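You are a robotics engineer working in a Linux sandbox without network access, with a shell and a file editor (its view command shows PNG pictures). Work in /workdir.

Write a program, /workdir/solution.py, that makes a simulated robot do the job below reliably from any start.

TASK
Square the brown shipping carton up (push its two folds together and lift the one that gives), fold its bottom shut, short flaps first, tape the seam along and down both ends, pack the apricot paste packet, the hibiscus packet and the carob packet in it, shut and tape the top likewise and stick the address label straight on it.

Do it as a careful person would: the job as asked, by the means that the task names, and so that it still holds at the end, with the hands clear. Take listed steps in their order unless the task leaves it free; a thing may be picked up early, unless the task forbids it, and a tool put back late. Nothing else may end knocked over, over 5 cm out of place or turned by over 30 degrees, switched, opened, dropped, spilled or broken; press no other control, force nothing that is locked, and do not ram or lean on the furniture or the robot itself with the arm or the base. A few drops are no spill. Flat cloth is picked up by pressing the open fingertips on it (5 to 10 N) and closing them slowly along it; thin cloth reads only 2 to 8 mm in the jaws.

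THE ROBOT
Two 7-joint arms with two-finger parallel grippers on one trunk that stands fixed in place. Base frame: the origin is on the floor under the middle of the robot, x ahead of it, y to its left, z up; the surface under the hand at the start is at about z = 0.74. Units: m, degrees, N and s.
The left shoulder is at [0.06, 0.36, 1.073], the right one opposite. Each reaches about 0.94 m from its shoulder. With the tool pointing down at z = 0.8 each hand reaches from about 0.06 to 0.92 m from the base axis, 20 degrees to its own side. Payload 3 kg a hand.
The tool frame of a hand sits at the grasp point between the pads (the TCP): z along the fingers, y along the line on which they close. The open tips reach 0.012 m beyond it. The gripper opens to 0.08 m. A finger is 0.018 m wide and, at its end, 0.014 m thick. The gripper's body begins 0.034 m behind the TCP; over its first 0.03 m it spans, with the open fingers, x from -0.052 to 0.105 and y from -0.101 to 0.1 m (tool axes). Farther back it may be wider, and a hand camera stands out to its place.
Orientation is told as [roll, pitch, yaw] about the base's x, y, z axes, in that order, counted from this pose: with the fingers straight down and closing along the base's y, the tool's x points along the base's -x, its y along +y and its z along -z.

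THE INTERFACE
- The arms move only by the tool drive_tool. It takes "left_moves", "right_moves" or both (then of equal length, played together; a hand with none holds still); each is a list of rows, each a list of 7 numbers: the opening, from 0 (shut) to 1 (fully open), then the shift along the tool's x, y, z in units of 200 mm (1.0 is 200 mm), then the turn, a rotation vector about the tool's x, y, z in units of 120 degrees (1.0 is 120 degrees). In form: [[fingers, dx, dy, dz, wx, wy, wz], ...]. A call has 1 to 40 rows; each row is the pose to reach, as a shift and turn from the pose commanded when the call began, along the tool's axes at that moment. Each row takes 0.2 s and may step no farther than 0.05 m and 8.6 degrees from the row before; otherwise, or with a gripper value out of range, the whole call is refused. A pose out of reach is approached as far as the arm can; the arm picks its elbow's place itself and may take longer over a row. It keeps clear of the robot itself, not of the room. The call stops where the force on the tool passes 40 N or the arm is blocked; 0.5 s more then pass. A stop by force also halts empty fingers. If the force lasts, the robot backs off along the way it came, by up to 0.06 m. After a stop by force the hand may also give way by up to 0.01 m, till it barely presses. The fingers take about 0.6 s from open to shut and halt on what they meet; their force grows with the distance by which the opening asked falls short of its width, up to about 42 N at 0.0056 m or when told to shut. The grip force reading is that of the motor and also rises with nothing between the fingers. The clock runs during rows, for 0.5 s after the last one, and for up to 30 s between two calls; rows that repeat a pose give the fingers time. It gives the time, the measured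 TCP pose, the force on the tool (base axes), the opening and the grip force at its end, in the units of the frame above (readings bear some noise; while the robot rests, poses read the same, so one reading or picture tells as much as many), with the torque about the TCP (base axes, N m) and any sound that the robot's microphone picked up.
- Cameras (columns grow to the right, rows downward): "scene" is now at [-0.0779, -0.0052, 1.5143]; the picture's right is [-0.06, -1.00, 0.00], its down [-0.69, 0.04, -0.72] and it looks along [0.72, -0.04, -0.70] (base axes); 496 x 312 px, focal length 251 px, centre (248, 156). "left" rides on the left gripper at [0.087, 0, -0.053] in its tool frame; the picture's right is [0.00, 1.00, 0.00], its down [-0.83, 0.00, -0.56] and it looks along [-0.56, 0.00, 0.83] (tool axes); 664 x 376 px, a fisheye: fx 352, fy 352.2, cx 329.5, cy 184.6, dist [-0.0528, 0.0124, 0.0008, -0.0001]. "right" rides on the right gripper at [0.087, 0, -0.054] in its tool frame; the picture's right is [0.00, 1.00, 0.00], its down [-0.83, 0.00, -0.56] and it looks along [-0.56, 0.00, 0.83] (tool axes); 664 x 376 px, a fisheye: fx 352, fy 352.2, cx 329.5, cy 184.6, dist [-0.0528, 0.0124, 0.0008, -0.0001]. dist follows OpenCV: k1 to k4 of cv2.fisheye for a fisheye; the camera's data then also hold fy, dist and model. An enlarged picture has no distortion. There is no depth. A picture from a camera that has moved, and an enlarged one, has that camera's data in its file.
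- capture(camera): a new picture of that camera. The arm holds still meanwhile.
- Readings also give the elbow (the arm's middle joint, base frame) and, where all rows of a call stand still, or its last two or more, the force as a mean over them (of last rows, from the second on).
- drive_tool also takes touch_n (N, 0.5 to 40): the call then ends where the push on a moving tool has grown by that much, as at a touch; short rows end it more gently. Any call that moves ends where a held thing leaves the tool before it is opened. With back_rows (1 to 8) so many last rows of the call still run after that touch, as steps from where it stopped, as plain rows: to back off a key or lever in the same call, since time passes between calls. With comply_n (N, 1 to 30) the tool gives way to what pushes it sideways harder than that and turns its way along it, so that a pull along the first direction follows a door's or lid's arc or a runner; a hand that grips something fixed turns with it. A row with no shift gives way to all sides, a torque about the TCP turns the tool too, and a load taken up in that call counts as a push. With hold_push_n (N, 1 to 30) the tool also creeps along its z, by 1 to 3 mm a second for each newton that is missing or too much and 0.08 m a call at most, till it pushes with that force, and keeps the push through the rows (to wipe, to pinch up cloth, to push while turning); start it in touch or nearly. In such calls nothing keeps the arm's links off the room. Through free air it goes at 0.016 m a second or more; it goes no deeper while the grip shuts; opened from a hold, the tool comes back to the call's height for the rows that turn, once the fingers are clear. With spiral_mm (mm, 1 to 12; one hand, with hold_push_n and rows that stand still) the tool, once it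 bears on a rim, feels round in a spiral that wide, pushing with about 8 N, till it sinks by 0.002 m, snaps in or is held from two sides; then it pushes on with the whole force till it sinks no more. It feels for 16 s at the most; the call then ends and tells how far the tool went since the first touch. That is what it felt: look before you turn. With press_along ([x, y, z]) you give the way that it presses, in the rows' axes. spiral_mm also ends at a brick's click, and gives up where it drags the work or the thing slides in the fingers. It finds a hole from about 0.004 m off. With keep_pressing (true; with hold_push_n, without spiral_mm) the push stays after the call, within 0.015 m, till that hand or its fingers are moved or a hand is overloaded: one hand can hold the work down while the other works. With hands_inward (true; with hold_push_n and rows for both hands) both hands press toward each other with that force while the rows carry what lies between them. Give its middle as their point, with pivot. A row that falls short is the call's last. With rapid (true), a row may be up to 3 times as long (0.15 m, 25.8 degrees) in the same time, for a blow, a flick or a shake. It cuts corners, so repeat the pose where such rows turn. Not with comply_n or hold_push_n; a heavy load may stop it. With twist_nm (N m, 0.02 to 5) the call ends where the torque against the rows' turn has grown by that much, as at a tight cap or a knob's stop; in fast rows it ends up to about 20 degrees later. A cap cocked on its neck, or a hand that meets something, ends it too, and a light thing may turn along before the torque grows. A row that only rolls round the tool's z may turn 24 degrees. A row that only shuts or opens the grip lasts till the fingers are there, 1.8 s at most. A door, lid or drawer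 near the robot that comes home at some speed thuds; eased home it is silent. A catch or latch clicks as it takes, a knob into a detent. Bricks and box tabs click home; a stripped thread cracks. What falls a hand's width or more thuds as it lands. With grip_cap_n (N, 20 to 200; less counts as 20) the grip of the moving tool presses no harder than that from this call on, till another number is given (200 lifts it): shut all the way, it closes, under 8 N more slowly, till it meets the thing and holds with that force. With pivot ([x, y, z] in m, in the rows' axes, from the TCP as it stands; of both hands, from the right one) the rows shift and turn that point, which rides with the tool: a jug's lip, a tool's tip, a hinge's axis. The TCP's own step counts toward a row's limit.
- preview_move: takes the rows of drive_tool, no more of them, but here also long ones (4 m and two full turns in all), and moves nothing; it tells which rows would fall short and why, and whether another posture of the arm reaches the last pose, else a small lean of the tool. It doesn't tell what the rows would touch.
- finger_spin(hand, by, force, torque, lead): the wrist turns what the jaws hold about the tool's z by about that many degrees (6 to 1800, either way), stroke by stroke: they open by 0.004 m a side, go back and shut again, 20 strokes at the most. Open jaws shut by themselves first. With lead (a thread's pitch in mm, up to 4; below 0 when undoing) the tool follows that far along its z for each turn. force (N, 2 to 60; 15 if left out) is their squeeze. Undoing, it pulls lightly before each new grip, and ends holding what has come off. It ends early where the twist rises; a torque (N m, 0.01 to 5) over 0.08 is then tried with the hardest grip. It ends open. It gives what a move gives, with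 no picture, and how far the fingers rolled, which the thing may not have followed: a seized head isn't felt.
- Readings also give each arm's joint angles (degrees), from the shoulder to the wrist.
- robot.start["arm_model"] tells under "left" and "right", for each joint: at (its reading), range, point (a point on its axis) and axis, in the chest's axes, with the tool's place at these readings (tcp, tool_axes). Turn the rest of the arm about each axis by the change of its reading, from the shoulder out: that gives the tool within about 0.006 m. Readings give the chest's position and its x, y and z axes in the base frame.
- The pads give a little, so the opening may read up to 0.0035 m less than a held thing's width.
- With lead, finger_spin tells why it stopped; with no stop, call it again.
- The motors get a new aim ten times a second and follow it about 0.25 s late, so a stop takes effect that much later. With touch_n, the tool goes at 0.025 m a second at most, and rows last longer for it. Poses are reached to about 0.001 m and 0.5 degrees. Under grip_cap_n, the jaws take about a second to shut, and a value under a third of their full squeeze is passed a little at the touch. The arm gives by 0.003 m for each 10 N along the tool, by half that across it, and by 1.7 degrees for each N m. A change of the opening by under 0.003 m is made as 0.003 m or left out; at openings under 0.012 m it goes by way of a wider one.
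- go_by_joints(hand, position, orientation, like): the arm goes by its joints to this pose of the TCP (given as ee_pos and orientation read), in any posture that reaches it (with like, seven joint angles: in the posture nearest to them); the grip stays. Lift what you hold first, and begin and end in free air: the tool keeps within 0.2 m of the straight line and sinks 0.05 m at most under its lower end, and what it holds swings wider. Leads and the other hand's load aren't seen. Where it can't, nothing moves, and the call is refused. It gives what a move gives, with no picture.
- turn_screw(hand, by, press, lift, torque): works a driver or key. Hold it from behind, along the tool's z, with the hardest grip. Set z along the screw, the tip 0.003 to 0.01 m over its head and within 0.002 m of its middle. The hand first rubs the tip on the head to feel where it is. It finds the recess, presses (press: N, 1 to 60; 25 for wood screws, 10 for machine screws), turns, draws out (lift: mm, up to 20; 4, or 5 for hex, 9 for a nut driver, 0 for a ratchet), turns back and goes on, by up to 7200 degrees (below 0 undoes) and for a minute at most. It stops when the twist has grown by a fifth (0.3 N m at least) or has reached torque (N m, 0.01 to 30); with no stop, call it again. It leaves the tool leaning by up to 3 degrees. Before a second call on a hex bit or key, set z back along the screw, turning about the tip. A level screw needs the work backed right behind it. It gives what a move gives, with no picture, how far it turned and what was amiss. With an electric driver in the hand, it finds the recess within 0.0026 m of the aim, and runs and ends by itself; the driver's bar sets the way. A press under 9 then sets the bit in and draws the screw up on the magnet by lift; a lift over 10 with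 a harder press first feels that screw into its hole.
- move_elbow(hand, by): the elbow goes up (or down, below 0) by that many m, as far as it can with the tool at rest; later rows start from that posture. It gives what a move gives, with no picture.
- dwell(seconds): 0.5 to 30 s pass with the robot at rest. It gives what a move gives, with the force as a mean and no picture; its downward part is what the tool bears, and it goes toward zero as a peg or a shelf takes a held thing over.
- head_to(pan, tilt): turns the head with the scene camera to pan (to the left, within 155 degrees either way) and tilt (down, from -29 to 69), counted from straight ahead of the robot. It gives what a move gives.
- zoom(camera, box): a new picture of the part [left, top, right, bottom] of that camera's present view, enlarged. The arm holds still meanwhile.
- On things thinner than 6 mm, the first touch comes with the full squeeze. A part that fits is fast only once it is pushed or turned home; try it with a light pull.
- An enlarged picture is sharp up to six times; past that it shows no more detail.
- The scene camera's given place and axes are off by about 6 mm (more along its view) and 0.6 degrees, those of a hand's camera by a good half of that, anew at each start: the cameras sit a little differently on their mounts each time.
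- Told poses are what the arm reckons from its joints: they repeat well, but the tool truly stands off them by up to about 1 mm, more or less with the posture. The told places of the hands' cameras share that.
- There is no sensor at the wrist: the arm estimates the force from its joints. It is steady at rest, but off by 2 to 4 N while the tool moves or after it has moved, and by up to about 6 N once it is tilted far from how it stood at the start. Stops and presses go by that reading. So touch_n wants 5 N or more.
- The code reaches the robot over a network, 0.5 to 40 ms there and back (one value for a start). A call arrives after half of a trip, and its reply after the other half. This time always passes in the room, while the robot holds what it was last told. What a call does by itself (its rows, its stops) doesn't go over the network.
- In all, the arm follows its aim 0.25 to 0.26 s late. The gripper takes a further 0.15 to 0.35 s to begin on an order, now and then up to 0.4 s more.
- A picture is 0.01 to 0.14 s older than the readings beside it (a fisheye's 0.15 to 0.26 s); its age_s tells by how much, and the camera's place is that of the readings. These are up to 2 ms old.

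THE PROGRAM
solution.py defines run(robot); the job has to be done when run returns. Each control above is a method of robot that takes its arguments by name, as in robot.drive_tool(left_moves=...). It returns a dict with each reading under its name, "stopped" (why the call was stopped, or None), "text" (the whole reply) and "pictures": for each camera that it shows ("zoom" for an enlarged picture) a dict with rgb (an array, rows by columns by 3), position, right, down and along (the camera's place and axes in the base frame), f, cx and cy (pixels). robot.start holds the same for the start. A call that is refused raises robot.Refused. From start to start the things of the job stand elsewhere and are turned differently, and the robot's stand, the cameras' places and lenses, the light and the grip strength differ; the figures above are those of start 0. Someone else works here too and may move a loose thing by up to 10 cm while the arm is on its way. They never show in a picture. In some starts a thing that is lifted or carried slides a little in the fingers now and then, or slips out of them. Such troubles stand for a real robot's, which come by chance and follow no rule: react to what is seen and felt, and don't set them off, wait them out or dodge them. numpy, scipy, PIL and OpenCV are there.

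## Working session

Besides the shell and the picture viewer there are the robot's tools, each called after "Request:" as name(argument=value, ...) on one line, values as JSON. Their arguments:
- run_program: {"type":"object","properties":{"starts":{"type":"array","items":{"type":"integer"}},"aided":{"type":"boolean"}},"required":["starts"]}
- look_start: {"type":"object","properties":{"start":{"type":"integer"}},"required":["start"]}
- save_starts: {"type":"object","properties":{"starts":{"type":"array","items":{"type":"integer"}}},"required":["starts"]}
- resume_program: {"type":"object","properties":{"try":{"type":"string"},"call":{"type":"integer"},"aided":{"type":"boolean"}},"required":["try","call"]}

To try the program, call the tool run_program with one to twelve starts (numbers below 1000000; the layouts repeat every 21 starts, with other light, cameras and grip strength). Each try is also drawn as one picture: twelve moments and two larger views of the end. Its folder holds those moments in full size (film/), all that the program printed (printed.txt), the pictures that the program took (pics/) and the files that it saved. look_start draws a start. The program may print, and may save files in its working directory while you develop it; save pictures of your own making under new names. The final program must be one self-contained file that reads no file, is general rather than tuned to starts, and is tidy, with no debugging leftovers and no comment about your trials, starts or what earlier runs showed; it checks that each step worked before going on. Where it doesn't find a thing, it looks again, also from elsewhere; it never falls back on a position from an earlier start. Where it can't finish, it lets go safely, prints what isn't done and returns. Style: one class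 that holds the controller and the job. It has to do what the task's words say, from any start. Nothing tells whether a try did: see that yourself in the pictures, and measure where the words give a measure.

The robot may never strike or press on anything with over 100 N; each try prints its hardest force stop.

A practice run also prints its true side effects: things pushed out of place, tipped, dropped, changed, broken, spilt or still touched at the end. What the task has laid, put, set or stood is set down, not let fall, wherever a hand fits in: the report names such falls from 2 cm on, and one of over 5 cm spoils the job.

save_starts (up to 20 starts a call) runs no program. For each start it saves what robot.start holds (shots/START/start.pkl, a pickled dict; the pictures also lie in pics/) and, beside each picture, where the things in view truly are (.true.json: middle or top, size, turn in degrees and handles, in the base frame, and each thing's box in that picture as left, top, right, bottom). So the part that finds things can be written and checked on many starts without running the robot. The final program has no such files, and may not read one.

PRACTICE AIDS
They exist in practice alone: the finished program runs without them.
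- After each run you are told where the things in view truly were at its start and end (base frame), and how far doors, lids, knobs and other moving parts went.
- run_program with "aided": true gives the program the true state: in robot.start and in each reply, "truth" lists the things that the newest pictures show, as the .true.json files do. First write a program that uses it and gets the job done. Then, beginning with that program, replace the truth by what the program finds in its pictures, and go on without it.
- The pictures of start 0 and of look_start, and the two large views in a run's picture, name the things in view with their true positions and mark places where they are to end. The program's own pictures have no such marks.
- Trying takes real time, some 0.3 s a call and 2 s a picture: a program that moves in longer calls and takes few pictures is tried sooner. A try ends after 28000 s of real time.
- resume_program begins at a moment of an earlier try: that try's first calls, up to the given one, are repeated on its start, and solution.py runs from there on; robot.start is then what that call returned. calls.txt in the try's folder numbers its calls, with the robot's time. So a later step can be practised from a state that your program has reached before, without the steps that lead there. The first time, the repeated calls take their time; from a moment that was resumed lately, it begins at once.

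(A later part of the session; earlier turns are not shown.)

```bash
cd /workdir; cat src/head.py src/b_poses.py
```

```text
"""Makes up a flat shipping carton, packs three packets in it, tapes it shut and labels it, with two arms.

Things are found by fitting coloured models to the cameras' pictures. A place is (x, y, yaw) on the table;
lengths are in m, angles in degrees and forces in N.
"""


# Goals of the hands: dicts from a hand to (position, axes, opening). A way is a list of goals.
# A grasp is a way that begins where the hand looks at the thing and ends with the jaws shut on it and with the thing lifted.

LOW_RIM, HIGH_RIM = TABLE + WALL + BOARD, TABLE + WALL + FLAP
TIP, HEEL, TOE = vec(0, 0, 0.012), vec(-0.009, 0, 0.012), vec(0.009, 0, 0.012)

# The gun's frame: from the roll's middle along the handle to the head, to the left of that and up, as it lies.
ROLLER, GRIP, GUN_TILT = vec(0.104, -0.056, 0), vec(-0.068, -0.022, 0.007), 18
GUN = np.vstack([beads((-0.177, -0.022, 0), (-0.067, -0.022, 0), 4, 0.017), beads(ROLLER - 0.015 * Z, ROLLER + 0.015 * Z, 2, 0.015),
                 [(0.028 * cos(a), 0.028 * sin(a), 0, 0.033) for a in range(0, 360, 60)], (0.063, -0.041, 0, 0.028)])
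GUN_AXES = axes(X * sin(GUN_TILT) - Z * cos(GUN_TILT), -X)
GUN_IN_HAND = carried(GUN, -GRIP @ GUN_AXES, GUN_AXES.T)


def frame(x, y, yaw):
    return vec(x, y, 0), heading(yaw)


def pressing(hand, place, spin, lean):
    """Fingertips on the middle of the flat carton."""
    centre, u = frame(*place)
    return {hand: (*placing(centre + (TABLE + 0.004) * Z, leaning(turn(Z, spin) @ u, lean, -1), TOE if lean else TIP), 1.0)}


def folding(place, camera, angle, push, press=0.0):
    """The left hand behind the fold that stays down and the right hand on the other, the short walls raised by angle."""
    middle, u = frame(*place)
    foot = middle + u * (run_in(angle) - HALF_FLAT) + TABLE * Z
    lean = np.interp(angle, (40, 68), (0, 23))
    p, R = placing(foot + push * u + (0.001 + 0.018 * sin(lean)) * Z, leaning(u, lean, -1), HEEL)
    body = p + R @ vec(-0.052, 0, -0.04) - foot
    p -= u * max(0, body @ u - body[2] * cos(angle) / max(sin(angle), 0.01) + BOARD - push)
    fold = foot + 2 * HALF_LONG * u + 2 * HALF_WIDE * (cos(angle) * u + sin(angle) * Z)
    fold += (0.0015 + 0.004 * max(0, cos(angle)) - press) * Z + (np.interp(angle, (60, 88), (0.018, -0.003)) - push) * u
    slanted = leaning(-u, np.interp(angle, (60, 90, 135), (8, 20, 35)), camera)
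    return {"left": (p, R, 0.25), "right": (*placing(fold, slanted, HEEL if camera > 0 else TOE), 0.7)}


def between(start, end, f):
    return start + f * vec(*(end - start)[:2], wrap(end[2] - start[2]))


def near(place, other, distance, angle, period=360):
    return math.dist(place[:2], other[:2]) < distance and abs(wrap(place[2] - other[2], period)) < angle


def tumbling(start, end, shape, tilt, f, gap, lift=0.0):
    """Both hands on the carton's sides, the part f through a quarter turn that brings its near side up.

    The yaws of start and end point to the left hand. The shape gives half the width between the hands, how far the
    carton reaches behind and below the fingertips, how far above its middle these are and the hands' lean.
    The hands point ahead by tilt at first."""
    half, back, below, above, lean = shape
    centre, k = frame(*between(start, end, f))
    centre -= left_of(k) * above * f
    d = -Z * cos(tilt - 90 * f) - left_of(k) * sin(tilt - 90 * f)
    centre[2] = TABLE + back * sin(90 * f) + below * cos(90 * f) + lift
    return {hand: (*placing(centre - n * (half + gap), axes(n * sin(lean) + d * cos(lean), d * sin(lean) - n * cos(lean)), HEEL), 0.6)
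            for hand, n in (("left", -k), ("right", k))}


TUBE_UP = (HALF_LONG + BOARD, HALF_TUBE, 0.09, 0.0165, 50)
BOX_OVER = (HALF_WIDE + BOARD, HALF_LONG + BOARD, 0.1, 0, 55)
BOX_UP = (HALF_WIDE + BOARD, 0.075, HALF_LONG + BOARD, 0, 50)
TUMBLE_WAY = [(0, 0.015), (0.25, 0, 0.015), (0.5, 0, 0.015), (0.75, 0, 0.015), (1, 0.006), (1, 0.02, 0.025)]


def tucking(place, rim, along, up, jaws=1.0):
    """The inner finger of each hand at a short flap, so far inside and above its hinge."""
    centre, k = frame(*place)
    goals = {}
    for hand, n in (("left", -k), ("right", k)):
        R = axes(n * sin(20) - Z * cos(20), left_of(k))
        finger = TIP + Y * (0.007 + 0.04 * jaws) * np.sign(R[:, 1] @ n)
        goals[hand] = (*placing(centre + n * (along - HALF_LONG) + Z * (rim - BOARD + up), R, finger), jaws)
    return goals


def closing(place, rim, bend, radius=None):
    """The hands on the outsides of the long flaps, which are bent inwards by bend."""
    centre, t = frame(*place)
    radius = radius or np.interp(bend, (45, 75), (0.059, 0.048))
    return {hand: (*placing(centre + n * (radius * sin(bend) - BOARD * cos(bend) - HALF_WIDE)
                            + Z * (rim + radius * cos(bend) + BOARD * sin(bend)), leaning(n, 38, -1), TOE if bend > 52 else HEEL), 0.7)
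            for hand, n in (("left", -left_of(t)), ("right", left_of(t)))}


def holding(hand, place, back=0.0, up=0.0):
    """One hand's fingertips on both short flaps of the packed carton, close to the long flap on its own side."""
    centre, t = frame(*place)
    n = left_of(t) * (1 if hand == "right" else -1)
    return {hand: (*placing(centre + n * (0.028 - HALF_WIDE - back) + Z * (LOW_RIM - 0.006 + up), leaning(n, 12, -1), TIP), 1.0)}


def spreading(place, half, bend):
    """The hands on the insides of the flaps that stand half from the centre, which are bent outwards by bend."""
    centre, k = frame(*place)
    hinge = LOW_RIM - BOARD * (half > HALF_WIDE)
    return {hand: (*placing(centre + n * (half + 0.052 * sin(bend)) + Z * (hinge + 0.052 * cos(bend)), leaning(-n, 22, -1), TOE), 0.6)
            for hand, n in (("left", k), ("right", -k))}


def pinching(hand, place, rim, side, bend, camera):
    """The jaws round the flap on the side so many degrees from the seam's direction."""
    centre, out = frame(*place[:2], place[2] + side)
    half, hinge = (HALF_WIDE, rim) if side % 180 else (HALF_LONG, rim - BOARD)
    up = Z * cos(bend) - out * sin(bend)
    return {hand: (centre + out * (half + BOARD / 2) + Z * hinge + up * (FLAP - 0.014), axes(-up, camera * left_of(out)), 0.0)}


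def gun_grasps(place):
    """The jaws slide along the handle up to the roll. They are tilted so far that the hand's body lies on the handle's end,
    which keeps the gun from drooping, and rolled towards the robot as far as the reach demands."""
    def at(roll, ahead, up, jaws, pitch=0):
        return {"left": (centre + R @ (GRIP + ahead * X) + (TABLE + 0.029 + up) * Z, R @ turn(X, roll) @ turn(Y, pitch) @ GUN_AXES, jaws)}

    centre, R = frame(*place)[0], turn(Z, place[2])
    return [[at(roll, -0.003, 0.08, 0.7, 23), at(roll, -0.018, 0.035, 0.7), at(roll, -0.01, 0, 0.7), *[at(roll, -0.01, 0, 0.36)] * 5,
             at(roll, 0.011, 0, 0.36), at(roll, 0.008, 0, 0.36), at(roll, 0.008, 0, 0.0), at(roll + 8, 0.008, 0.09, 0.0)] for roll in (0, 10, 15, 20, 28)]


def taping(place, top, s, h, lean, aside=0.0):
    """The gun with its roller s along the seam and h above the top, its handle leaning forwards."""
    centre, t = frame(*place)
    a, b = -Z * cos(lean) - t * sin(lean), -t * cos(lean) + Z * sin(lean)
    R = np.column_stack([a, b, np.cross(a, b)])
    return {"left": (centre + s * t + aside * left_of(t) + (top + h) * Z + R @ (GRIP - ROLLER), R @ GUN_AXES, 0.0)}


def steadying(place, top, s, spin, lean, camera, jaws=1.0):
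    """The right hand's fingertips on the top, on both sides of the seam."""
    centre, t = frame(*place)
    R = leaning(turn(Z, spin) @ t, lean, camera)
    return {"right": (*placing(centre + s * t + top * Z, R, TIP - camera * 0.009 * sin(min(90, 4 * lean)) * X), jaws)}


GUN_WAY = [(-0.03, 0.08, -10, 0.22), (-0.16, 0.04, -20, 0.1), (-0.15, -0.02, -25), (-0.12, 0.015, -25), (-0.075, 0.0125, -25),
           (0.01, 0.0125, 15), (0.1, 0.0125, 50), (0.15, -0.044, 45)]
AHEAD_OF_GUN = [(0.052, spin, lean, 1) for spin in (55, 45, 65) for lean in (45, 50)]
BEHIND_GUN = [(-0.055, spin, lean, -1) for spin in (0, 30, 60) for lean in (0, 20, 40)]


def packet_grasps(place, height):
    centre, along = frame(*place)
    goals = [{"left": (centre + (TABLE + TRAY + height - 0.006) * Z, turn(along, roll) @ leaning(way * along, 20), 0.85)}
             for roll in (0, 6, -6) for way in (1, -1)]
    return [[moved(goal, 0.04 * Z, 0.04), moved(goal, back=0.035), goal, moved(goal, jaws=0.0), moved(goal, 0.05 * Z, jaws=0.0)] for goal in goals]


def packing(place, along, roll, height):
    centre, k = frame(*place)
    across = -left_of(k)
    return {"left": (centre + along * k + 0.008 * across + (TABLE + height) * Z, turn(across, roll) @ leaning(across, 20), 0.0)}


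OPEN_FLAPS = (0, 0, 0.12, HALF_LONG + 0.057, HALF_WIDE + 0.057, 0.03)
SLOTS = {"apricot paste packet": (-0.056, -25, 0.06), "hibiscus packet": (-0.006, 0, 0.074), "carob packet": (0.058, 25, 0.068)}


def label_grasp(bend, d, lean):
    """The jaws round the label's free third, which begins at bend."""
    return {"right": (*placing(bend, axes(d * sin(lean) - Z * cos(lean), left_of(d)), (0, 0, 0.033)), 0.0)}


def label_grasps(place):
    middle, d = frame(*place)
    goal = label_grasp(middle - d * LABEL_LONG / 6 + (TABLE + FEEDER) * Z, d, 55)
    return [[moved(goal, 0.04 * Z, 0.04, 0.8), moved(goal, -0.04 * d, jaws=0.8), goal, moved(goal, 0.02 * d + 0.13 * Z)]]


def labelling(place, slope):
    """The label with its far edge on the top and the rest sloping up to the jaws."""
    centre, t = frame(*place)
    edge = centre + t * LABEL_LONG / 2 + (LOW_RIM + 0.0005) * Z
    return label_grasp(edge + (LABEL_LONG * 2 / 3 + 0.001 * (1 - slope / 45)) * (Z * sin(slope) - t * cos(slope)), t, 45 + slope / 3)


def only(hand, goals):
    return {hand: goals[hand]}


def moved(goals, by=0.0, back=0.0, jaws=None):
    """The same goals shifted, drawn back along the fingers or with another opening."""
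    return {hand: (p + by - back * R[:, 2], R, opening if jaws is None else jaws) for hand, (p, R, opening) in goals.items()}


def legs(way, step, swing):
    """A way cut into straight legs of so many m and degrees at most."""
    path = way[:1]
    for goal in way[1:]:
        moves = {hand: (p, R, goal[hand][0] - p, Rotation.from_matrix(R.T @ goal[hand][1]).as_rotvec()) for hand, (p, R, _) in path[-1].items()}
        count = max(math.ceil(max(1, np.linalg.norm(shift) / step, math.degrees(np.linalg.norm(w)) / swing)) for _, _, shift, w in moves.values())
        path += [{hand: (p + shift * f, R @ Rotation.from_rotvec(w * f).as_matrix(), goal[hand][2]) for hand, (p, R, shift, w) in moves.items()}
                 for f in np.arange(1, count + 1) / count]
    return path
```

```bash
cd /workdir; cat src/e_steps.py
```

```text
    # ---------------------------------------------------------------- the carton

    def squeeze(self, k):
        """How hard the hands press towards each other; k points to the left one."""
        return (self.reading("left", "wrist_force") - self.reading("right", "wrist_force")) @ k / 2

    def drag(self, places):
        """Presses on the flat carton and draws it along the table through the places.

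        It follows a turn best under an upright hand whose fingertips are on one wall."""
        options = list(itertools.product(HANDS, (0, 90, 180, 270), (0, 25)))
        ways = [[pressing(hand, place, spin, lean) for place in places] for hand, spin, lean in options]
        way = ways[self.easiest([way[::2] for way in ways], dislikes=[spin % 180 / 30 + lean / 12 for _, spin, lean in options])]
        self.approach(moved(way[0], 0.025 * Z), *way[::2])
        self.move(way[0], step=0.003)
        self.move(*way, step=0.006, swing=3)
        self.move(moved(way[-1], 0.04 * Z), step=0.01)

    def lay_out(self):
        """Moves the flat carton to where both hands have room at its folds, looking at it after each part of a long turn."""
        place = self.see_flat(self.places["carton"])
        goal = self.best_place(self.squaring_cost, range(-120, -44, 15))
        for _ in range(10):
            if sum(self.squaring_cost(place)) < sum(self.squaring_cost(goal)) + 1.5 or near(place, goal, 0.005, 3):
                return
            stops = [stop for stop in self.route(place, goal) if abs(wrap(stop[2] - place[2])) < 50]
            self.drag(stops)
            place = self.see_flat(stops[-1], stops[len(stops) // 2], place)
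        raise RuntimeError("the flat carton did not come along")

    def see_tube(self):
        """Measures the carton at any stage of being squared up and gives the angle of its short walls."""
        self.park()
        *place, angle = self.see_carton(tube_model, *((*self.places["carton"], angle) for angle in (85, 45, 5)))
        self.places["carton"] = vec(*place)
        return angle

    def squeeze_folds(self, fold, u):
        """Pushes the folds together until the one that gives can be lifted, and tells how far that took."""
        free, push = self.squeeze(-u), 0.008
        for _ in range(6):
            self.move(fold(0, push), step=0.004)
            missing = 30 - self.squeeze(-u) + free
            if missing < 2:
                return push
            push += min(0.006, 0.00045 * missing)
        raise RuntimeError("the hands did not meet the carton's folds")

    def square_up(self):
        """Raises the short walls and bends them well past upright, as they spring back."""
        start = self.see_tube()
        if start < 12:
            start = 0
            self.lay_out()
        place = self.places["carton"]
        fold, u = functools.partial(folding, place, self.folder(place)[1]), heading(place[2])
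        self.approach(moved(fold(start, -0.014), 0.04 * Z), fold(60, 0))
        self.lower(fold(start, -0.012))
        push = 0 if start else self.squeeze_folds(fold, u)
        arc = ((4, 1), (7, 0.94), (11, 0.7), (15, 0.47), (20, 0.3), (30, 0.18), *((angle, 0) for angle in (40, 50, 60, 68, 75, 80, 85, 90)))
        self.move(*(fold(angle, max(0.002, share * push), np.interp(angle, (50, 60, 75, 85), (0, 0.002, 0.002, 0.008)))
                    for angle, share in arc if angle > min(start, 84)), step=0.006)
        self.withdraw("left", 0.05 * Z - 0.03 * u, 0.2 * Z - 0.05 * u)
        self.park("left")
        self.move(*(only("right", fold(angle, 0.002, 0.008 - (angle - 90) / 9000)) for angle in range(95, 141, 5)), step=0.008, exact=False)
        self.wait(6)
        self.move(*(only("right", fold(angle, 0, -0.001)) for angle in range(130, 79, -10)), step=0.012)
        self.withdraw("right", 0.03 * Z + 0.02 * u)
        angle = self.see_tube()
        if abs(angle - 90) > 14:
            raise RuntimeError("the carton did not stay square")
        middle, u = frame(*self.places["carton"])
        self.box = vec(*(middle + u * (run_in(angle) - HALF_WIDE * (1 - cos(angle))))[:2], yaw_of(-u))

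    def tumble(self, start, shape):
        """Takes the carton between the hands, turns its near side up and sets it down on the bench."""
        clamp = functools.partial(tumbling, start, self.bench, shape, self.tumbler(start, self.bench, shape, (35, 42, 50))[1])
        self.approach(*(clamp(*point) for point in TUMBLE_WAY))
        free = self.squeeze(heading(start[2]))
        self.move(clamp(0, -0.005), step=0.004)
        if self.squeeze(heading(start[2])) - free < 4:
            raise RuntimeError("the hands did not meet the carton's sides")
        self.move(*(clamp(f, -0.005, 0.015) for f in np.linspace(0, 1, 16)), step=0.02)
        self.move(clamp(1, -0.005, 0.0005), step=0.004)
        self.move(*(clamp(*point) for point in TUMBLE_WAY[-2:]), step=0.005)

    def stand_up(self):
        self.tumble(self.box, TUBE_UP)
        self.see_box(self.bench, 0, 0)

    def turn_over(self):
        self.tumble(self.box + 90 * Z, BOX_OVER)
        self.tumble(self.bench, BOX_UP)
        self.rim = LOW_RIM
        self.see_box(self.bench + 90 * Z, 0, 0)

    def bring(self, goal, sides):
        """Slides the standing carton to a place by one of the flaps on the given sides, unless it is there or they are all down."""
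        self.see_box(self.box, *self.bends)
        for _ in range(3):
            start, (short, long) = self.box, self.bends
            if near(start, goal, 0.015, 5, 180) or long > 25:
                self.box = vec(*start[:2], goal[2] + wrap(start[2] - goal[2], 180))
                return
            ways = [[pinching(hand, between(start, end, f), self.rim, side, long if side % 180 else short, camera) for f in np.linspace(0, 1, 9)]
                    for end in (goal, goal + 180 * Z) if abs(wrap(end[2] - start[2])) < 120
                    for hand in HANDS for side in sides for camera in (1, -1)]
            way = ways[self.easiest([way[::2] for way in ways])]
            self.approach(moved(way[0], back=0.045, jaws=0.6), *way[::2])
            self.move(moved(way[0], jaws=0.6), step=0.015)
            self.move(way[0], rest=5, grip_cap_n=200)
            self.move(*way, step=0.015, swing=5)
            self.move(moved(way[-1], jaws=0.5), rest=3)
            self.move(moved(way[-1], back=0.06, jaws=0.5))
            self.see_box(goal, short, long)
        raise RuntimeError("the carton did not come along")

    def spread_flaps(self, place, half):
        push = functools.partial(spreading, place, half)
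        self.approach(moved(push(-16), 0.05 * Z), push(90))
        self.move(*(push(bend) for bend in (-16, *range(0, 91, 15))), step=0.008)
        self.wait(4)
        self.move(*(push(bend) for bend in (75, 60, 45, 30, 15)), step=0.015)
        self.move(moved(push(15), 0.08 * Z))

    def open_long_flaps(self):
        self.bring(self.bench + 90 * Z, (0, 180))
        self.spread_flaps(self.box - 90 * Z, HALF_WIDE)
        self.see_box(self.box, self.bends[0], -45)
        if self.bends[1] > -25:
            raise RuntimeError("the long flaps did not stay open")

    def open_short_flaps(self):
        self.bring(self.berth, (0, 180))
        self.spread_flaps(self.box, HALF_LONG)
        self.see_box(self.box, -45, self.bends[1])
        if self.bends[0] > -25:
            raise RuntimeError("the short flaps did not stay open")

    def fold_short_flaps(self):
        self.bring(self.bench if self.rim == HIGH_RIM else self.berth, (90, 270))
        push = functools.partial(tucking, self.box, self.rim)
        self.approach(push(-0.075, 0.022, 0.2), push(0.038, 0))
        self.move(push(-0.05, 0.024, 0.2), push(-0.03, 0.038, 0.6), push(-0.008, 0.045), push(0.02, 0.04), push(0.033, 0.025),
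                  push(0.038, 0.005), push(0.038, -0.01), push(0.034, -0.022), push(0.026 - 0.003 * (self.rim == HIGH_RIM), -0.027), step=0.006)
        self.wait(10)
        self.move(push(0.035, 0.04), step=0.012)
        self.move(push(-0.02, 0.1))
        self.see_box(self.box, 80, self.bends[1])
        if self.bends[0] < 45:
            raise RuntimeError("the short flaps did not stay down")

    def fold_long_flaps(self):
        """A short flap that stands up a little would jam the long ones, so where there is room one hand holds it down at first."""
        self.bring(self.dock, (90, 270))
        place = self.box
        push = functools.partial(closing, place, self.rim)
        outside, way = push(-70, 0.08), [push(bend) for bend in range(-45, 76, 15)]
        if self.bends[1] < -30:
            holder, folder = sorted(HANDS, key=lambda hand: self.trouble(holding(hand, self.box)))
            hold = functools.partial(holding, holder, self.box)
            self.approach({**outside, **hold(0, 0.07)}, {**way[6], **hold()}, outside, push(90))
            self.move(hold(), step=0.008)
            self.move(*(only(folder, goal) for goal in way[:7]), step=0.007)
            self.move(hold(0.03, 0.065), moved(only(holder, outside), 0.05 * Z), only(holder, outside), step=0.02)
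            way[:6] = [{**goal, **only(folder, way[6])} for goal in way[:6]]
        else:
            self.approach(outside, push(90))
        self.move(*way, push(90), step=0.007)
        self.wait(10)
        self.move(*(push(bend) for bend in (75, 60, 45, 30)), step=0.012)
        self.see_box(self.box, 90, 50)
        if self.bends[1] < 35 or not near(self.box, place, 0.018, 8):
            raise RuntimeError("the long flaps did not stay down")

    # ---------------------------------------------------------------- things in the hand

    def take(self, name, grasps, widths, force):
        """Closes the left hand on a thing and lifts it a little."""
        over, *down, goal, lifted = self.reach_for(name, grasps)
        self.move(over, step=0.015, swing=5)
        self.move(*down, step=0.01, touch_n=10)
        self.move(goal, rest=5, grip_cap_n=force)
        if not widths[0] < self.reading("left", "opening") < widths[1]:
            raise RuntimeError(f"the jaws missed the {name}")
        self.load = name
        self.homes.setdefault(name, (goal, lifted))
        self.move(lifted, step=0.008, swing=5)

    def check_load(self):
        if self.reading("left", "opening") < 0.015:
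            raise RuntimeError(f"the {self.load} has slipped out")

    def put_back(self):
        """Sets what the left hand holds down where it was first taken from."""
        goal, lifted = self.homes[self.load]
        self.approach(lifted, goal, height=1.2)
        self.move(moved(goal, 0.003 * Z), step=0.008, swing=5)
        self.load = None
        self.move(moved(goal, 0.003 * Z, jaws=0.8), rest=3)
        self.move(moved(goal, 0.003 * Z, 0.08, 0.8))

    def pack(self, name):
        if name in self.places:
            self.park("right")
            self.take(name, lambda place: packet_grasps(place, PACKETS[name][3]), (0.024, 0.058), 20)
            self.rise("left", height=0.98)
            self.check_load()
            self.measure_box(self.box, *self.bends)
            goal = packing(self.box, *SLOTS[name])
            self.approach(moved(goal, 0.18 * Z), goal, height=0.98)
            self.move(moved(goal, 0.08 * Z))
            self.move(goal, step=0.008)
            self.check_load()
            self.load = None
            del self.places[name]
            self.move(moved(goal, jaws=0.76), rest=4)
            self.withdraw("left", 0.05 * Z, step=0.015)
            self.withdraw("left", 0.15 * Z)

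    # ---------------------------------------------------------------- the tape

    def steady(self, top, options, points, spring=0):
        """Holds the carton down with the right hand, clear of the gun at the given points. On flaps that stand up
        the hand twists by spring as they go down, so that the fingertips ride on them without turning the carton."""
        left = self.sweep("left", [taping(self.box, top, *point) for point in points], gun=True, start=self.reading("left", "joint angles"))[1]
        s, spin, lean, camera = self.steadier(self.box, top, options, left)[1]
        way = [moved(steadying(self.box, top, s, spin - spring * min(1, h / 0.03) ** 2, lean, camera, 1 - spring / 60 * max(0, 1 - (h / 0.03) ** 2)), h * Z)
               for h in (0.06, 0.03, 0.024, 0.016, 0.008, 0)]
        self.approach(moved(way[0], 0.02 * Z - 0.1 * heading(self.box[2] + 90)), way[-1], height=top + 0.14)
        self.move(way[0])
        free = self.reading("right", "wrist_force")[2]
        self.move(*way, step=0.005, swing=2)
        for depth in (0.005, 0.008, 0.011, 0.014, 0.017, 0.02):
            self.move(moved(way[-1], -depth * Z), step=0.006)
            if self.reading("right", "wrist_force")[2] - free > 14:
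                return
        raise RuntimeError("the right hand did not meet the carton's top")

    def let_go(self):
        self.withdraw("right", 0.03 * Z, step=0.01)
        self.withdraw("right", 0.05 * Z - 0.16 * heading(self.box[2] + 90))

    def tape(self):
        """Tapes the seam that is on top, unless the flaps are held down already."""
        top = self.rim + (BOARD if self.rim == HIGH_RIM else 0.0005)
        self.see_box(self.box, *self.bends)
        if not self.taped:
            self.take("tape gun", gun_grasps, (0.015, 0.028), 200)
            self.rise("left", height=1.2)
            self.swing_to("left", *(taping(self.box, top, *point) for point in GUN_WAY))
            self.steady(top, AHEAD_OF_GUN, GUN_WAY[:5], 11)
            if not near(self.see_carton(lambda *place: box_model(self.rim)(*place, 90, 90), self.box), self.box, 0.015, 6):
                raise RuntimeError("the carton has moved")
            self.check_load()
            self.run_tape(self.box, top)
            self.taped = True
            self.park("right")
            self.put_back()
            self.see_box(self.box, 90, 90)
        self.taped = False
        if self.bends[1] < 75:
            raise RuntimeError("the tape does not hold the flaps down")

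    def run_tape(self, place, top):
        """Rolls the gun up the near end, along the seam and down the far end, and tips it there to cut the tape."""
        radius, leg, t = 0.0125, 0.038, heading(place[2])
        n, end, off, width = left_of(t), HALF_LONG + BOARD + radius, np.zeros(3), self.reading("left", "opening")

        def gun(*point):
            return moved(taping(place, top, *point), off)

        def roll(*points):
            self.move(*(gun(*point) for point in points), step=0.003)

        def astray(*point):
            """How far the roller really stands from a point."""
            (p, R), (p0, R0, _) = self.pose("left"), taping(place, top, *point)["left"]
            return p - p0 + (R - R0) @ GUN_AXES.T @ (ROLLER - GRIP)

        def pried():
            return self.reading("left", "opening") > width + 0.00025

        def press_wall(point, way):
            roll(point)
            free = self.reading("left", "torque") @ n
            for _ in range(14):
                missing = 5.8 - (self.reading("left", "torque") @ n - free) * (way @ t) / 0.143
                if missing < 0.4 and "rip" in self.sounds or pried():
                    return
                off[:] += way * 0.001 * np.clip(missing, 0.8, 3)
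                roll(point)
            raise RuntimeError("the roller did not find the carton's end")

        def press_top(point, free):
            for _ in range(8):
                roll(point)
                missing = 7.5 - (self.reading("left", "wrist_force")[2] - free)
                off[2] -= 0.0004 * missing * (abs(missing) > 2)
                if missing < 2 or pried():
                    return
            raise RuntimeError("the roller did not find the carton's top")

        self.move(gun(*GUN_WAY[1]), gun(*GUN_WAY[2]), gun(-0.14, -leg, -25), step=0.02)
        self.sounds = ""
        off[:] = -0.005 * t
        press_wall((-end, -leg, -25), t)
        if "rip" not in self.sounds:
            self.move(gun(*GUN_WAY[2]), step=0.005)
            raise RuntimeError("the tape did not catch")
        roll((-end, -0.004, -25))
        off[:] = t * (astray(-end, 0, -25) @ t)
        roll((-end - 0.001, 0.004, -25), (-end + 0.005, radius + 0.003, -25), (-0.1, radius + 0.004, -25))
        free = self.reading("left", "wrist_force")[2]
        press_top((-0.1, radius, -25), free)
        roll((-0.075, radius, -25))
        self.let_go()
        for s, lean in ((-0.045, -10), (-0.015, 5), (0.015, 20), (0.045, 35), (0.075, 50), (0.098, 50)):
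            press_top((s, radius, lean), free)
        self.steady(top, BEHIND_GUN, GUN_WAY[6:])
        off[2] = astray(0, radius, 50)[2]
        roll((0.104, radius, 50), (end - 0.005, radius + 0.002, 50), (end + 0.009, 0.004, 50), (end + 0.009, -0.012, 50))
        off[:] += 0.009 * t
        press_wall((end, -0.012, 50), -t)
        roll((end, -leg - 0.006, 50))
        off[:] += 0.004 * t
        roll((end, -leg - 0.006, 50))
        self.move(gun(end, -leg - 0.006, 36), swing=2)
        self.move(gun(end + 0.035, -leg, 36), step=0.004)
        self.move(gun(end + 0.035, 0.05, 36), step=0.01)
        self.let_go()
        self.move(gun(end, 0.13, 20))
        if "snap" not in self.sounds:
            raise RuntimeError("the tape was not cut")

    # ---------------------------------------------------------------- the label

    def peel_label(self):
        """Takes the label by its free end and lifts it off the feeder."""
        before, goal, lifted = self.reach_for("label", label_grasps)
        d = heading(self.places["label"][2])
        self.move(before, step=0.02)
        self.move(moved(goal, jaws=0.8), step=0.008)
        self.move(goal, rest=5, grip_cap_n=200)
        self.move(*(moved(goal, f * d + h * Z) for f, h in ((0.002, 0.015), (0.012, 0.04), (0.03, 0.075))), lifted, step=0.005)
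        self.load, self.homes["label"] = "label", (goal, lifted)
        self.park()
        if self.see_label(label_model, self.places["label"], FEEDER)[0] > LIKE:
            self.load = None
            raise RuntimeError("the label stayed on the feeder")

    def stick_label(self):
        """Lays the label beside the seam, its far edge first, and presses it on."""
        if self.load:
            self.see_box(self.box, 90, 90)
        centre, t = frame(*self.box)
        place = vec(*(centre - 0.004 * t - 0.028 * left_of(t))[:2], self.box[2])
        if self.load:
            way = [labelling(place, slope) for slope in range(45, -1, -9)]
            self.approach(moved(way[0], 0.05 * Z), *way)
            self.move(moved(way[0], 0.008 * Z), step=0.015)
            self.load = None
            self.move(*way, moved(way[-1], -0.002 * Z), step=0.003)
            self.move(moved(way[-1], 0.001 * Z, jaws=0.16), rest=3)
            self.move(self.here("right", back=0.025), step=0.003)
            self.withdraw("right", 0.06 * Z, step=0.01)
        ways = [[steadying(place, LOW_RIM + 0.0005, s, 0, lean, -1, 0.45) for s in (0.045, 0.02, 0, -0.025, -0.047)] for lean in (0, 20, 40)]
        way = ways[self.easiest(ways)]
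        self.approach(moved(way[0], 0.05 * Z), *way, height=0.95)
        for k, dab in enumerate(way):
            self.move(moved(dab, (0.04 if k > 2 else 0.012) * Z), step=0.015)
            self.move(moved(dab, -0.003 * Z), moved(dab, 0.012 * Z), step=0.006)
        self.park()
        like, found = self.see_label(stuck_label_model, place, WALL + BOARD)
        if like < LIKE or not near(found, place, 0.025, 7):
            raise RuntimeError("the label does not lie straight on the top")

    # ---------------------------------------------------------------- the job

    def find_carton(self):
        self.find_table([(picture, self.tint[camera], self.blind(camera), None) for camera, picture in self.robot.start["pictures"].items()])
        self.choose_parks()
        self.survey("carton")

    def find_things(self):
        """Finds the rest, the tray being under the packets, and chooses the places for the work."""
        self.survey("label", "tape gun", *PACKETS)
        a, b = max(itertools.combinations([self.places[name] for name in PACKETS], 2), key=lambda ends: math.dist(ends[0][:2], ends[1][:2]))
        self.places["tray"] = vec(*(a + b)[:2] / 2, yaw_of(b - a))
        self.bench = self.best_place(self.bench_cost, (90, 105, 75, 120))
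        self.berth = self.best_place(self.berth_cost, (90, 105, 75, 120))
        self.dock = self.best_place(self.dock_cost, (25, 10, 40))

    def back_off(self):
        """Takes the hands out of the way and puts down what the left one holds; the label stays in the right."""
        self.wait(2)
        for hand, (p, _, jaws) in self.here(*HANDS).items():
            if math.dist(self.pose(hand)[0], p) > 0.03:
                self.aim[hand] = (*self.pose(hand), jaws)
        if self.load == "tape gun" and self.aim["right"][0][2] < 1.0:
            self.let_go()
            self.park("right")
        if self.load not in (None, "label"):
            if self.reading("left", "opening") > 0.015:
                self.put_back()
            self.load = None
        for hand in HANDS:
            if self.aim[hand][0][2] < 1.05:
                self.move(self.here(hand, jaws=0.0 if self.load else max(0.6, self.aim[hand][2])), rest=3)
                self.move(self.here(hand, back=0.03), step=0.01, exact=False)
        self.park()

    def steps(self):
        return [("find the carton", self.find_carton), ("measure the carton", self.measure_flat),
                ("find the other things", self.find_things), ("square the carton up", self.square_up),
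                ("stand it on its top", self.stand_up), ("fold the bottom's short flaps", self.fold_short_flaps),
                ("fold the bottom's long flaps", self.fold_long_flaps), ("tape the bottom", self.tape), ("turn the carton over", self.turn_over),
                ("open the long flaps", self.open_long_flaps), ("open the short flaps", self.open_short_flaps),
                *((f"pack the {name}", functools.partial(self.pack, name)) for name in PACKETS),
                ("fold the top's short flaps", self.fold_short_flaps), ("fold the top's long flaps", self.fold_long_flaps),
                ("tape the top", self.tape), ("peel the label off", self.peel_label), ("stick the label on", self.stick_label)]

    def attempt(self, what, step):
        """Tries a step a few times, backing off after each failure, and tells whether it worked."""
        for _ in range(4):
            try:
                step()
                return True
            except (RuntimeError, self.robot.Refused) as reason:
                print(f"Could not {what}: {reason}")
            for _ in range(2):
                with contextlib.suppress(RuntimeError, self.robot.Refused):
                    self.back_off()
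                    break
        return False

    def work(self):
        steps = self.steps()
        while steps and self.attempt(*steps[0]):
            del steps[0]
        if self.load:
            with contextlib.suppress(RuntimeError, self.robot.Refused):
                self.put_back()
                self.park()
        print("Not done: " + "; ".join(what for what, _ in steps) if steps else "The carton is packed, taped and labelled.")
```

```bash
cd /workdir; cat src/c_arms.py
```

```text
class Job:
    """Makes up, packs, tapes and labels the carton. A step that did not work raises RuntimeError."""

    def __init__(self, robot):
        self.robot = robot
        self.state = robot.start
        self.aim = {hand: (*self.pose(hand), min(1.0, self.state[hand + "_opening"] / 0.08)) for hand in HANDS}
        self.tint = {camera: table_tint(picture) for camera, picture in robot.start.get("pictures", {}).items()}
        self.sounds, self.places, self.parks, self.homes = "", {}, {}, {}
        self.table = self.head = self.bench = self.berth = self.dock = self.box = self.bends = self.load = None
        self.skew, self.rim, self.taped = (np.eye(3), np.zeros(3)), HIGH_RIM, False

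    # ---------------------------------------------------------------- moving the arms

    def pose(self, hand):
        R = Rotation.from_euler("xyz", self.state[hand + "_orientation"], degrees=True).as_matrix()
        return vec(*self.state[hand + "_ee_pos"]), R @ TOOL_DOWN

    def reading(self, hand, name):
        return np.array(self.state[f"{hand}_{name}"])

    def wait(self, seconds):
        self.state = self.robot.dwell(seconds=seconds)

    def rows(self, hand, path):
        p0, R0, _ = self.aim[hand]
        return [[float(jaws), *(R0.T @ (p - p0) / 0.2).tolist(),
                 *(Rotation.from_matrix(R0.T @ R).as_rotvec() / math.radians(120)).tolist()] for p, R, jaws in path]

    def move(self, *goals, step=0.04, swing=7.5, rest=0, exact=True, **options):
        """Drives the hands through the goals in straight lines, by so many m and degrees a row.

        Unless the move is exact, a goal out of reach is approached as far as the arm can."""
        path = legs([self.here(*goals[0]), *goals], step, swing)
        path += path[-1:] * rest
        for first in range(1, len(path), 40):
            part, failed = path[first:first + 40], None
            self.state = self.robot.drive_tool(
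                **{hand + "_moves": self.rows(hand, [row[hand] for row in part]) for hand in part[0]}, **options)
            self.sounds += " ".join(line for line in self.state["text"].splitlines() if "heard" in line)
            self.aim.update(part[-1])
            for hand, (p, _, jaws) in part[-1].items():
                short = math.dist(self.pose(hand)[0], p) > 0.012 + 0.0008 * math.hypot(*self.reading(hand, "wrist_force"))
                if short or self.state["stopped"] or f"{hand} hand out of reach" in self.state["text"]:
                    self.aim[hand] = (*self.pose(hand), jaws)
                failed = failed or self.state["stopped"] or (short and exact and f"the {hand} hand fell short of its goal")
            if failed:
                raise RuntimeError(failed)

    def lower(self, goal):
        """Goes the last bit to a goal slowly, and back if a hand comes down on something."""
        before, free = self.here(*goal), {hand: self.reading(hand, "wrist_force") for hand in goal}
        self.move(goal, step=0.008)
        if max((self.reading(hand, "wrist_force") - free[hand])[2] for hand in goal) > 10:
            self.move(before, step=0.01)
            raise RuntimeError("a hand came down on something")

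    def here(self, *hands, **change):
        return moved({hand: self.aim[hand] for hand in hands}, **change)

    def withdraw(self, hand, *shifts, step=0.04):
        self.move(*(self.here(hand, by=shift) for shift in shifts), step=step, exact=False)

    def course(self, hand, way, start=None):
        """How awkward a way is for an arm at best, and its postures at the goals, None at those out of reach.

        From its first posture on, which may be given, the arm moves its joints as little as it can;
        where one of them runs out, it swings round."""
        (middle, ahead), worst, total, tracks = frame(*self.table), np.zeros(1), 0, []
        last = None if start is None else (*forward(hand, start), start[None])
        for p, R, _ in (goal[hand] for goal in way):
            q, tilt, *joints = postures(hand, p, R)
            if not len(q):
                worst = np.maximum(worst, 30 + 100 * abs(np.linalg.norm(p - 0.207 * R[:, 2] - SHOULDER[hand]) - 0.5))
                tracks.append(None)
                continue
            strain = strains(q, tilt)
            for joint, room in zip(joints, (0.15, 0.09, 0.09)):
                strain += (np.clip(abs((joint - middle) @ left_of(ahead)) + room - TABLE_WIDTH / 2, 0, None) / 0.015) ** 2
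            if last:
                nearest = ((q * q).sum(1) - 2 * last[2] @ q.T).argmin(1)
                usual = 30 + 250 * math.dist(p, last[0]) + 75 * np.linalg.norm(cv2.Rodrigues(R.T @ last[1])[0])
                q, strain = q[nearest], strain[nearest] + (np.clip(abs(q[nearest] - last[2]).max(1) - usual, 0, None) / 8) ** 2
            strain = 30 * np.tanh(strain / 30)
            worst, total, last = np.maximum(worst, strain), total + strain, (p, R, q)
            tracks.append(q)
        cost = worst + 0.2 * total / len(way)
        return cost.min(), [None if q is None else q[cost.argmin()] for q in tracks]

    def hover(self, goals, height):
        """Goals at travelling height over the given ones, drawn in towards the shoulders as far as the reach demands."""
        above = {}
        for hand, (p, R, jaws) in goals.items():
            inward = unit(flat(SHOULDER[hand] - p))
            poses = [(flat(p) + Z * max(height, p[2]) + inward * back, R, jaws) for back in np.arange(0, 0.3, 0.02)]
            above[hand] = poses[np.argmin([self.course(hand, [{hand: pose}])[0] + 0.3 * k for k, pose in enumerate(poses)])]
        return above

    def entry(self, way, height=1.07):
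        """A way in short legs, beginning at travelling height."""
        return legs([self.hover(way[0], height), *way], 0.08, 25)

    def rise(self, *hands, height=1.07):
        """Lifts the hands to travelling height; one that cannot go straight up goes by way of its own shoulder's side."""
        if min(self.aim[hand][0][2] for hand in hands) < height - 0.01:
            self.move(self.hover(self.here(*hands), height), exact=False)
        for hand in hands:
            if self.aim[hand][0][2] < height - 0.04:
                self.withdraw(hand, 0.12 * unit(flat(SHOULDER[hand] - self.aim[hand][0])))
                self.move(self.hover(self.here(hand), height))

    def swing_to(self, hand, *way):
        """Takes a hand through free air to the first goal of a way, in the easiest posture for all of it."""
        def via(f):
            place, turned = forward(hand, start + (goal - start) * f) if f < 1 else (p, R)
            return vec(*place[:2], max(place[2], low)), turned, jaws

        (p, R, _), start, goal = way[0][hand], self.reading(hand, "joint angles"), self.course(hand, way)[1][0]
        if goal is None:
            raise RuntimeError(f"the {hand} hand cannot reach {np.round(p, 2)}")
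        parts, low, jaws = 1 + int(abs(goal - start)[:6].max() / 50), min(p[2], self.aim[hand][0][2]), self.aim[hand][2]
        for k in range(1, parts + 1):
            place, turned, _ = via(k / parts)
            angles = Rotation.from_matrix(turned @ TOOL_DOWN).as_euler("xyz", degrees=True)
            try:
                self.state = self.robot.go_by_joints(hand=hand, position=place.tolist(), orientation=angles.tolist(),
                                                     like=(start + (goal - start) * k / parts).tolist())
                self.aim[hand] = (*self.pose(hand), jaws)
            except self.robot.Refused:
                self.move(*({hand: via((k - rest) / parts)} for rest in (0.8, 0.6, 0.4, 0.2, 0)), exact=False)
            if self.state["stopped"]:
                raise RuntimeError(self.state["stopped"])

    def approach(self, *way, height=1.07):
        """Brings the hands over the first goal of a way, in postures that suit all of it, and down to that goal."""
        self.rise(*way[0], height=height)
        self.move({hand: (*self.aim[hand][:2], jaws) for hand, (_, _, jaws) in way[0].items()})
        for hand in way[0]:
            self.swing_to(hand, *self.entry(way, height))
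        self.move(way[0])

    def park(self, *hands):
        """Lifts the hands and takes them out of the head camera's view of the carton."""
        hands = [hand for hand in hands or HANDS if np.linalg.norm(self.aim[hand][0] - self.parks[hand][0]) > 0.01]
        if hands:
            self.rise(*hands)
        for hand in hands:
            self.swing_to(hand, self.parks)

    # ---------------------------------------------------------------- planning

    def crowding(self, balls, margin, without=""):
        """How far spheres come inside a margin round the walls, the table, its back part and the things on it."""
        blocks = [(*self.table, 0, side * (TABLE_WIDTH / 2 + 0.5), 0, 2, 0.5, 2) for side in (-1, 1)]
        blocks += [(*self.table, WORK_DEPTH + 0.3 + back, 0, 0, 0.3, 1, height) for back, height in ((0, 0.1), (0.04, 0.3))]
        blocks += [(*self.table, 0.5, 0, -0.1 - margin, 0.5, 1, 0.1)]
        blocks += [(*place, *part) for name, place in self.places.items() if name != without for part in BULK.get(name, ())]
        blocks = np.array(blocks)
        room = clearances(balls, blocks)
        return ((np.maximum(0, margin - room) / 0.01) ** 2 + np.maximum(0, 0.005 - room) / 0.001 * (blocks[:, 5] == 0)).sum()

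    def sweep(self, hand, way, without="", gun=False, start=None):
        """How awkward and how tight a way is for an arm, and the spheres that the arm takes up at each goal."""
        strain, track = self.course(hand, way, start)
        balls = [carried(PALM, *goal[hand][:2]) if q is None else spheres(hand, q, goal[hand][2]) for goal, q in zip(way, track)]
        if gun:
            balls = [np.vstack([arm, carried(GUN_IN_HAND, *goal[hand][:2])]) for arm, goal in zip(balls, way)]
        return strain + self.crowding(np.vstack(balls), 0.015, without), balls

    def trouble(self, *way, without=""):
        return sum(self.sweep(hand, [goal for goal in way if hand in goal], without)[0] for hand in way[0])

    def easiest(self, ways, without="", dislikes=0):
        """The index of the way for one hand that gives the least trouble, the other arm staying where it is."""
        def cost(way):
            (hand,), (other,) = way[0], set(HANDS) - set(way[0])
            strain, balls = self.sweep(hand, self.entry(way), without)
            return strain + clash(np.vstack(balls), spheres(other, self.reading(other, "joint angles"), 1.0))

        return np.argmin(np.add([cost(way) for way in ways], dislikes))

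    def folder(self, place):
        """The better side for the right hand's camera in squaring: the cost and the side."""
        return min((self.trouble(folding(place, camera, 0, -0.01), folding(place, camera, 60, 0),
                                 only("right", folding(place, camera, 135, 0))), camera) for camera in (1, -1))

    def tumbler(self, start, end, shape, tilts=(35, 50)):
        """The best tilt of the hands for a quarter turn: the cost and the tilt."""
        return min((self.trouble(*(tumbling(start, end, shape, tilt, *point) for point in TUMBLE_WAY)), tilt) for tilt in tilts)

    def steadier(self, place, top, options, left):
        """The first easy way of holding the carton down that keeps off the left arm's spheres: the cost and the way."""
        goals = [steadying(place, top, *option) for option in options]
        arms = [self.sweep("right", [moved(goal, 0.12 * Z - 0.1 * heading(place[2] + 90)), moved(goal, 0.06 * Z), goal]) for goal in goals]
        costs = [strain + clash(np.vstack(left), np.vstack(right)) + 0.1 * k for k, (strain, right) in enumerate(arms)]
        return min(costs), options[np.argmin(costs)]

    def footing(self, place, half, margin=0.02, resting=None):
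        """How badly a carton of these half sizes fits on the table at a place; all but its resting part may stand out."""
        front, ahead = frame(*self.table)
        depth = ((outline(place, resting or half)[:, :3] - front) @ ahead).min()
        return self.crowding(outline(place, half), margin) + (max(0, 0.02 - depth) / 0.035) ** 4

    def route(self, start, end):
        """The places through which the flat carton best passes from start to end, turning where there is room for that."""
        count = 2 + int(abs(wrap(end[2] - start[2])) / 8)
        yaws = start[2] + wrap(end[2] - start[2]) * np.clip(np.arange(-2, count + 3) / count, 0, 1)
        grid = np.vstack([start[:2], end[:2], (start + end)[:2] / 2 + 0.014 * np.array(list(itertools.product(range(-9, 10), repeat=2)))])
        hops = ((grid[:, None] - grid) ** 2).sum(2) / 0.03 ** 2
        costs, trails = hops[0], []
        for yaw in yaws:
            through = (costs + [self.footing((*point, yaw), (HALF_FLAT, HALF_TUBE), 0.02, (0.06, 0.05)) for point in grid])[:, None] + hops
            costs, trails = through.min(0), [through.argmin(0), *trails]
        k, places = 1, [end]
        for yaw, trail in zip(yaws[::-1], trails):
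            k = trail[k]
            places.insert(0, vec(*grid[k], yaw))
        return [start, *places]

    def squaring_cost(self, place):
        middle, u = frame(*place)
        way = place - self.places["carton"]
        yield math.hypot(*way[:2]) / 0.1 + abs(wrap(way[2])) / 90
        yield self.footing(place, (HALF_FLAT, HALF_TUBE), 0.012, (HALF_LONG + 0.02, WALL / 2 + 0.01))
        yield self.folder(place)[0]
        yield self.tumbler(vec(*(middle + 0.01 * u)[:2], place[2] + 180), self.bench, TUBE_UP)[0] / 2

    def bench_cost(self, place):
        """The carton's place for the work in which the hands face each other; its yaw points to the left hand."""
        yield max(self.footing(place + side * Z, (HALF_LONG + BOARD, HALF_WIDE + BOARD)) for side in (0, 90))
        yield self.trouble(tucking(place, HIGH_RIM, -0.075, 0.022, 0.2), tucking(place, HIGH_RIM, 0.038, 0.02)) / 2
        yield self.trouble(spreading(place, HALF_WIDE, -16), spreading(place, HALF_WIDE, 90)) / 2
        yield self.tumbler(place, place, BOX_UP)[0] / 2
        yield self.tumbler(place, place, TUBE_UP)[0] / 2

    def berth_cost(self, place):
        """The carton's place for packing, where its open flaps leave room for the hand at the packets."""
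        yield math.dist(place[:2], self.bench[:2]) / 0.1 + abs(place[2] - self.bench[2]) / 40
        yield self.footing(place, (HALF_LONG + BOARD, HALF_WIDE + BOARD))
        palms = [carried(PALM, *way[-2]["left"][:2]) for name, (*_, height) in PACKETS.items() if name in self.places
                 for way in packet_grasps(self.places[name], height)[:2]]
        yield sum(max(0, 0.03 - clearances(palm, vec(*place, *OPEN_FLAPS)[None])[0]) ** 2 for palm in palms) / 0.01 ** 2
        yield self.trouble(spreading(place, HALF_LONG, -16), spreading(place, HALF_LONG, 90)) / 2
        yield self.trouble(tucking(place, LOW_RIM, -0.075, 0.022, 0.2), tucking(place, LOW_RIM, 0.038, -0.02)) / 2
        yield self.trouble(*(packing(place, *slot) for slot in SLOTS.values())) / 2

    def dock_cost(self, place):
        """The carton's place for taping and labelling; its yaw is the way of the gun."""
        yield self.footing(place, (HALF_LONG + BOARD, HALF_WIDE + BOARD))
        for top in (LOW_RIM, HIGH_RIM):
            cost, left = self.sweep("left", [taping(place, top, *point) for point in GUN_WAY], gun=True)
            yield cost
            yield (self.steadier(place, top, AHEAD_OF_GUN[:4], left[:5])[0] + self.steadier(place, top, BEHIND_GUN[1::2], left[6:])[0]) / 2
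        yield self.trouble(closing(place, LOW_RIM, -70, 0.08), closing(place, HIGH_RIM, 90)) / 2 + self.trouble(labelling(place, 0)) / 2
        yield self.tumbler(place + 90 * Z, self.bench, BOX_OVER)[0] / 2

    def best_place(self, costs, yaws):
        """The place round the carton with the least sum of costs; hopeless ones are dropped early."""
        def total(*place):
            for cost in itertools.accumulate(costs(vec(*place))):
                if cost > 2 * min(tried.values(), default=math.inf) + 5:
                    return cost + 10
            tried[place] = cost
            return cost

        front, ahead = frame(*self.table)
        middle = front + left_of(ahead) * ((frame(*self.places["carton"])[0] - front) @ left_of(ahead))
        tried = {}
        for depth, side, yaw in itertools.product((0.15, 0.12, 0.19, 0.22, 0.25), (0, 0.03, -0.03, 0.07, -0.07, 0.11), yaws):
            total(*(middle + depth * ahead + side * left_of(ahead))[:2], yaw)
        for seed in sorted(tried, key=tried.get)[:1 if min(tried.values()) < 4 else 4]:
            descend(total, vec(*seed), (0.02, 0.02, 7), 40)
        return vec(*min(tried, key=tried.get))
```

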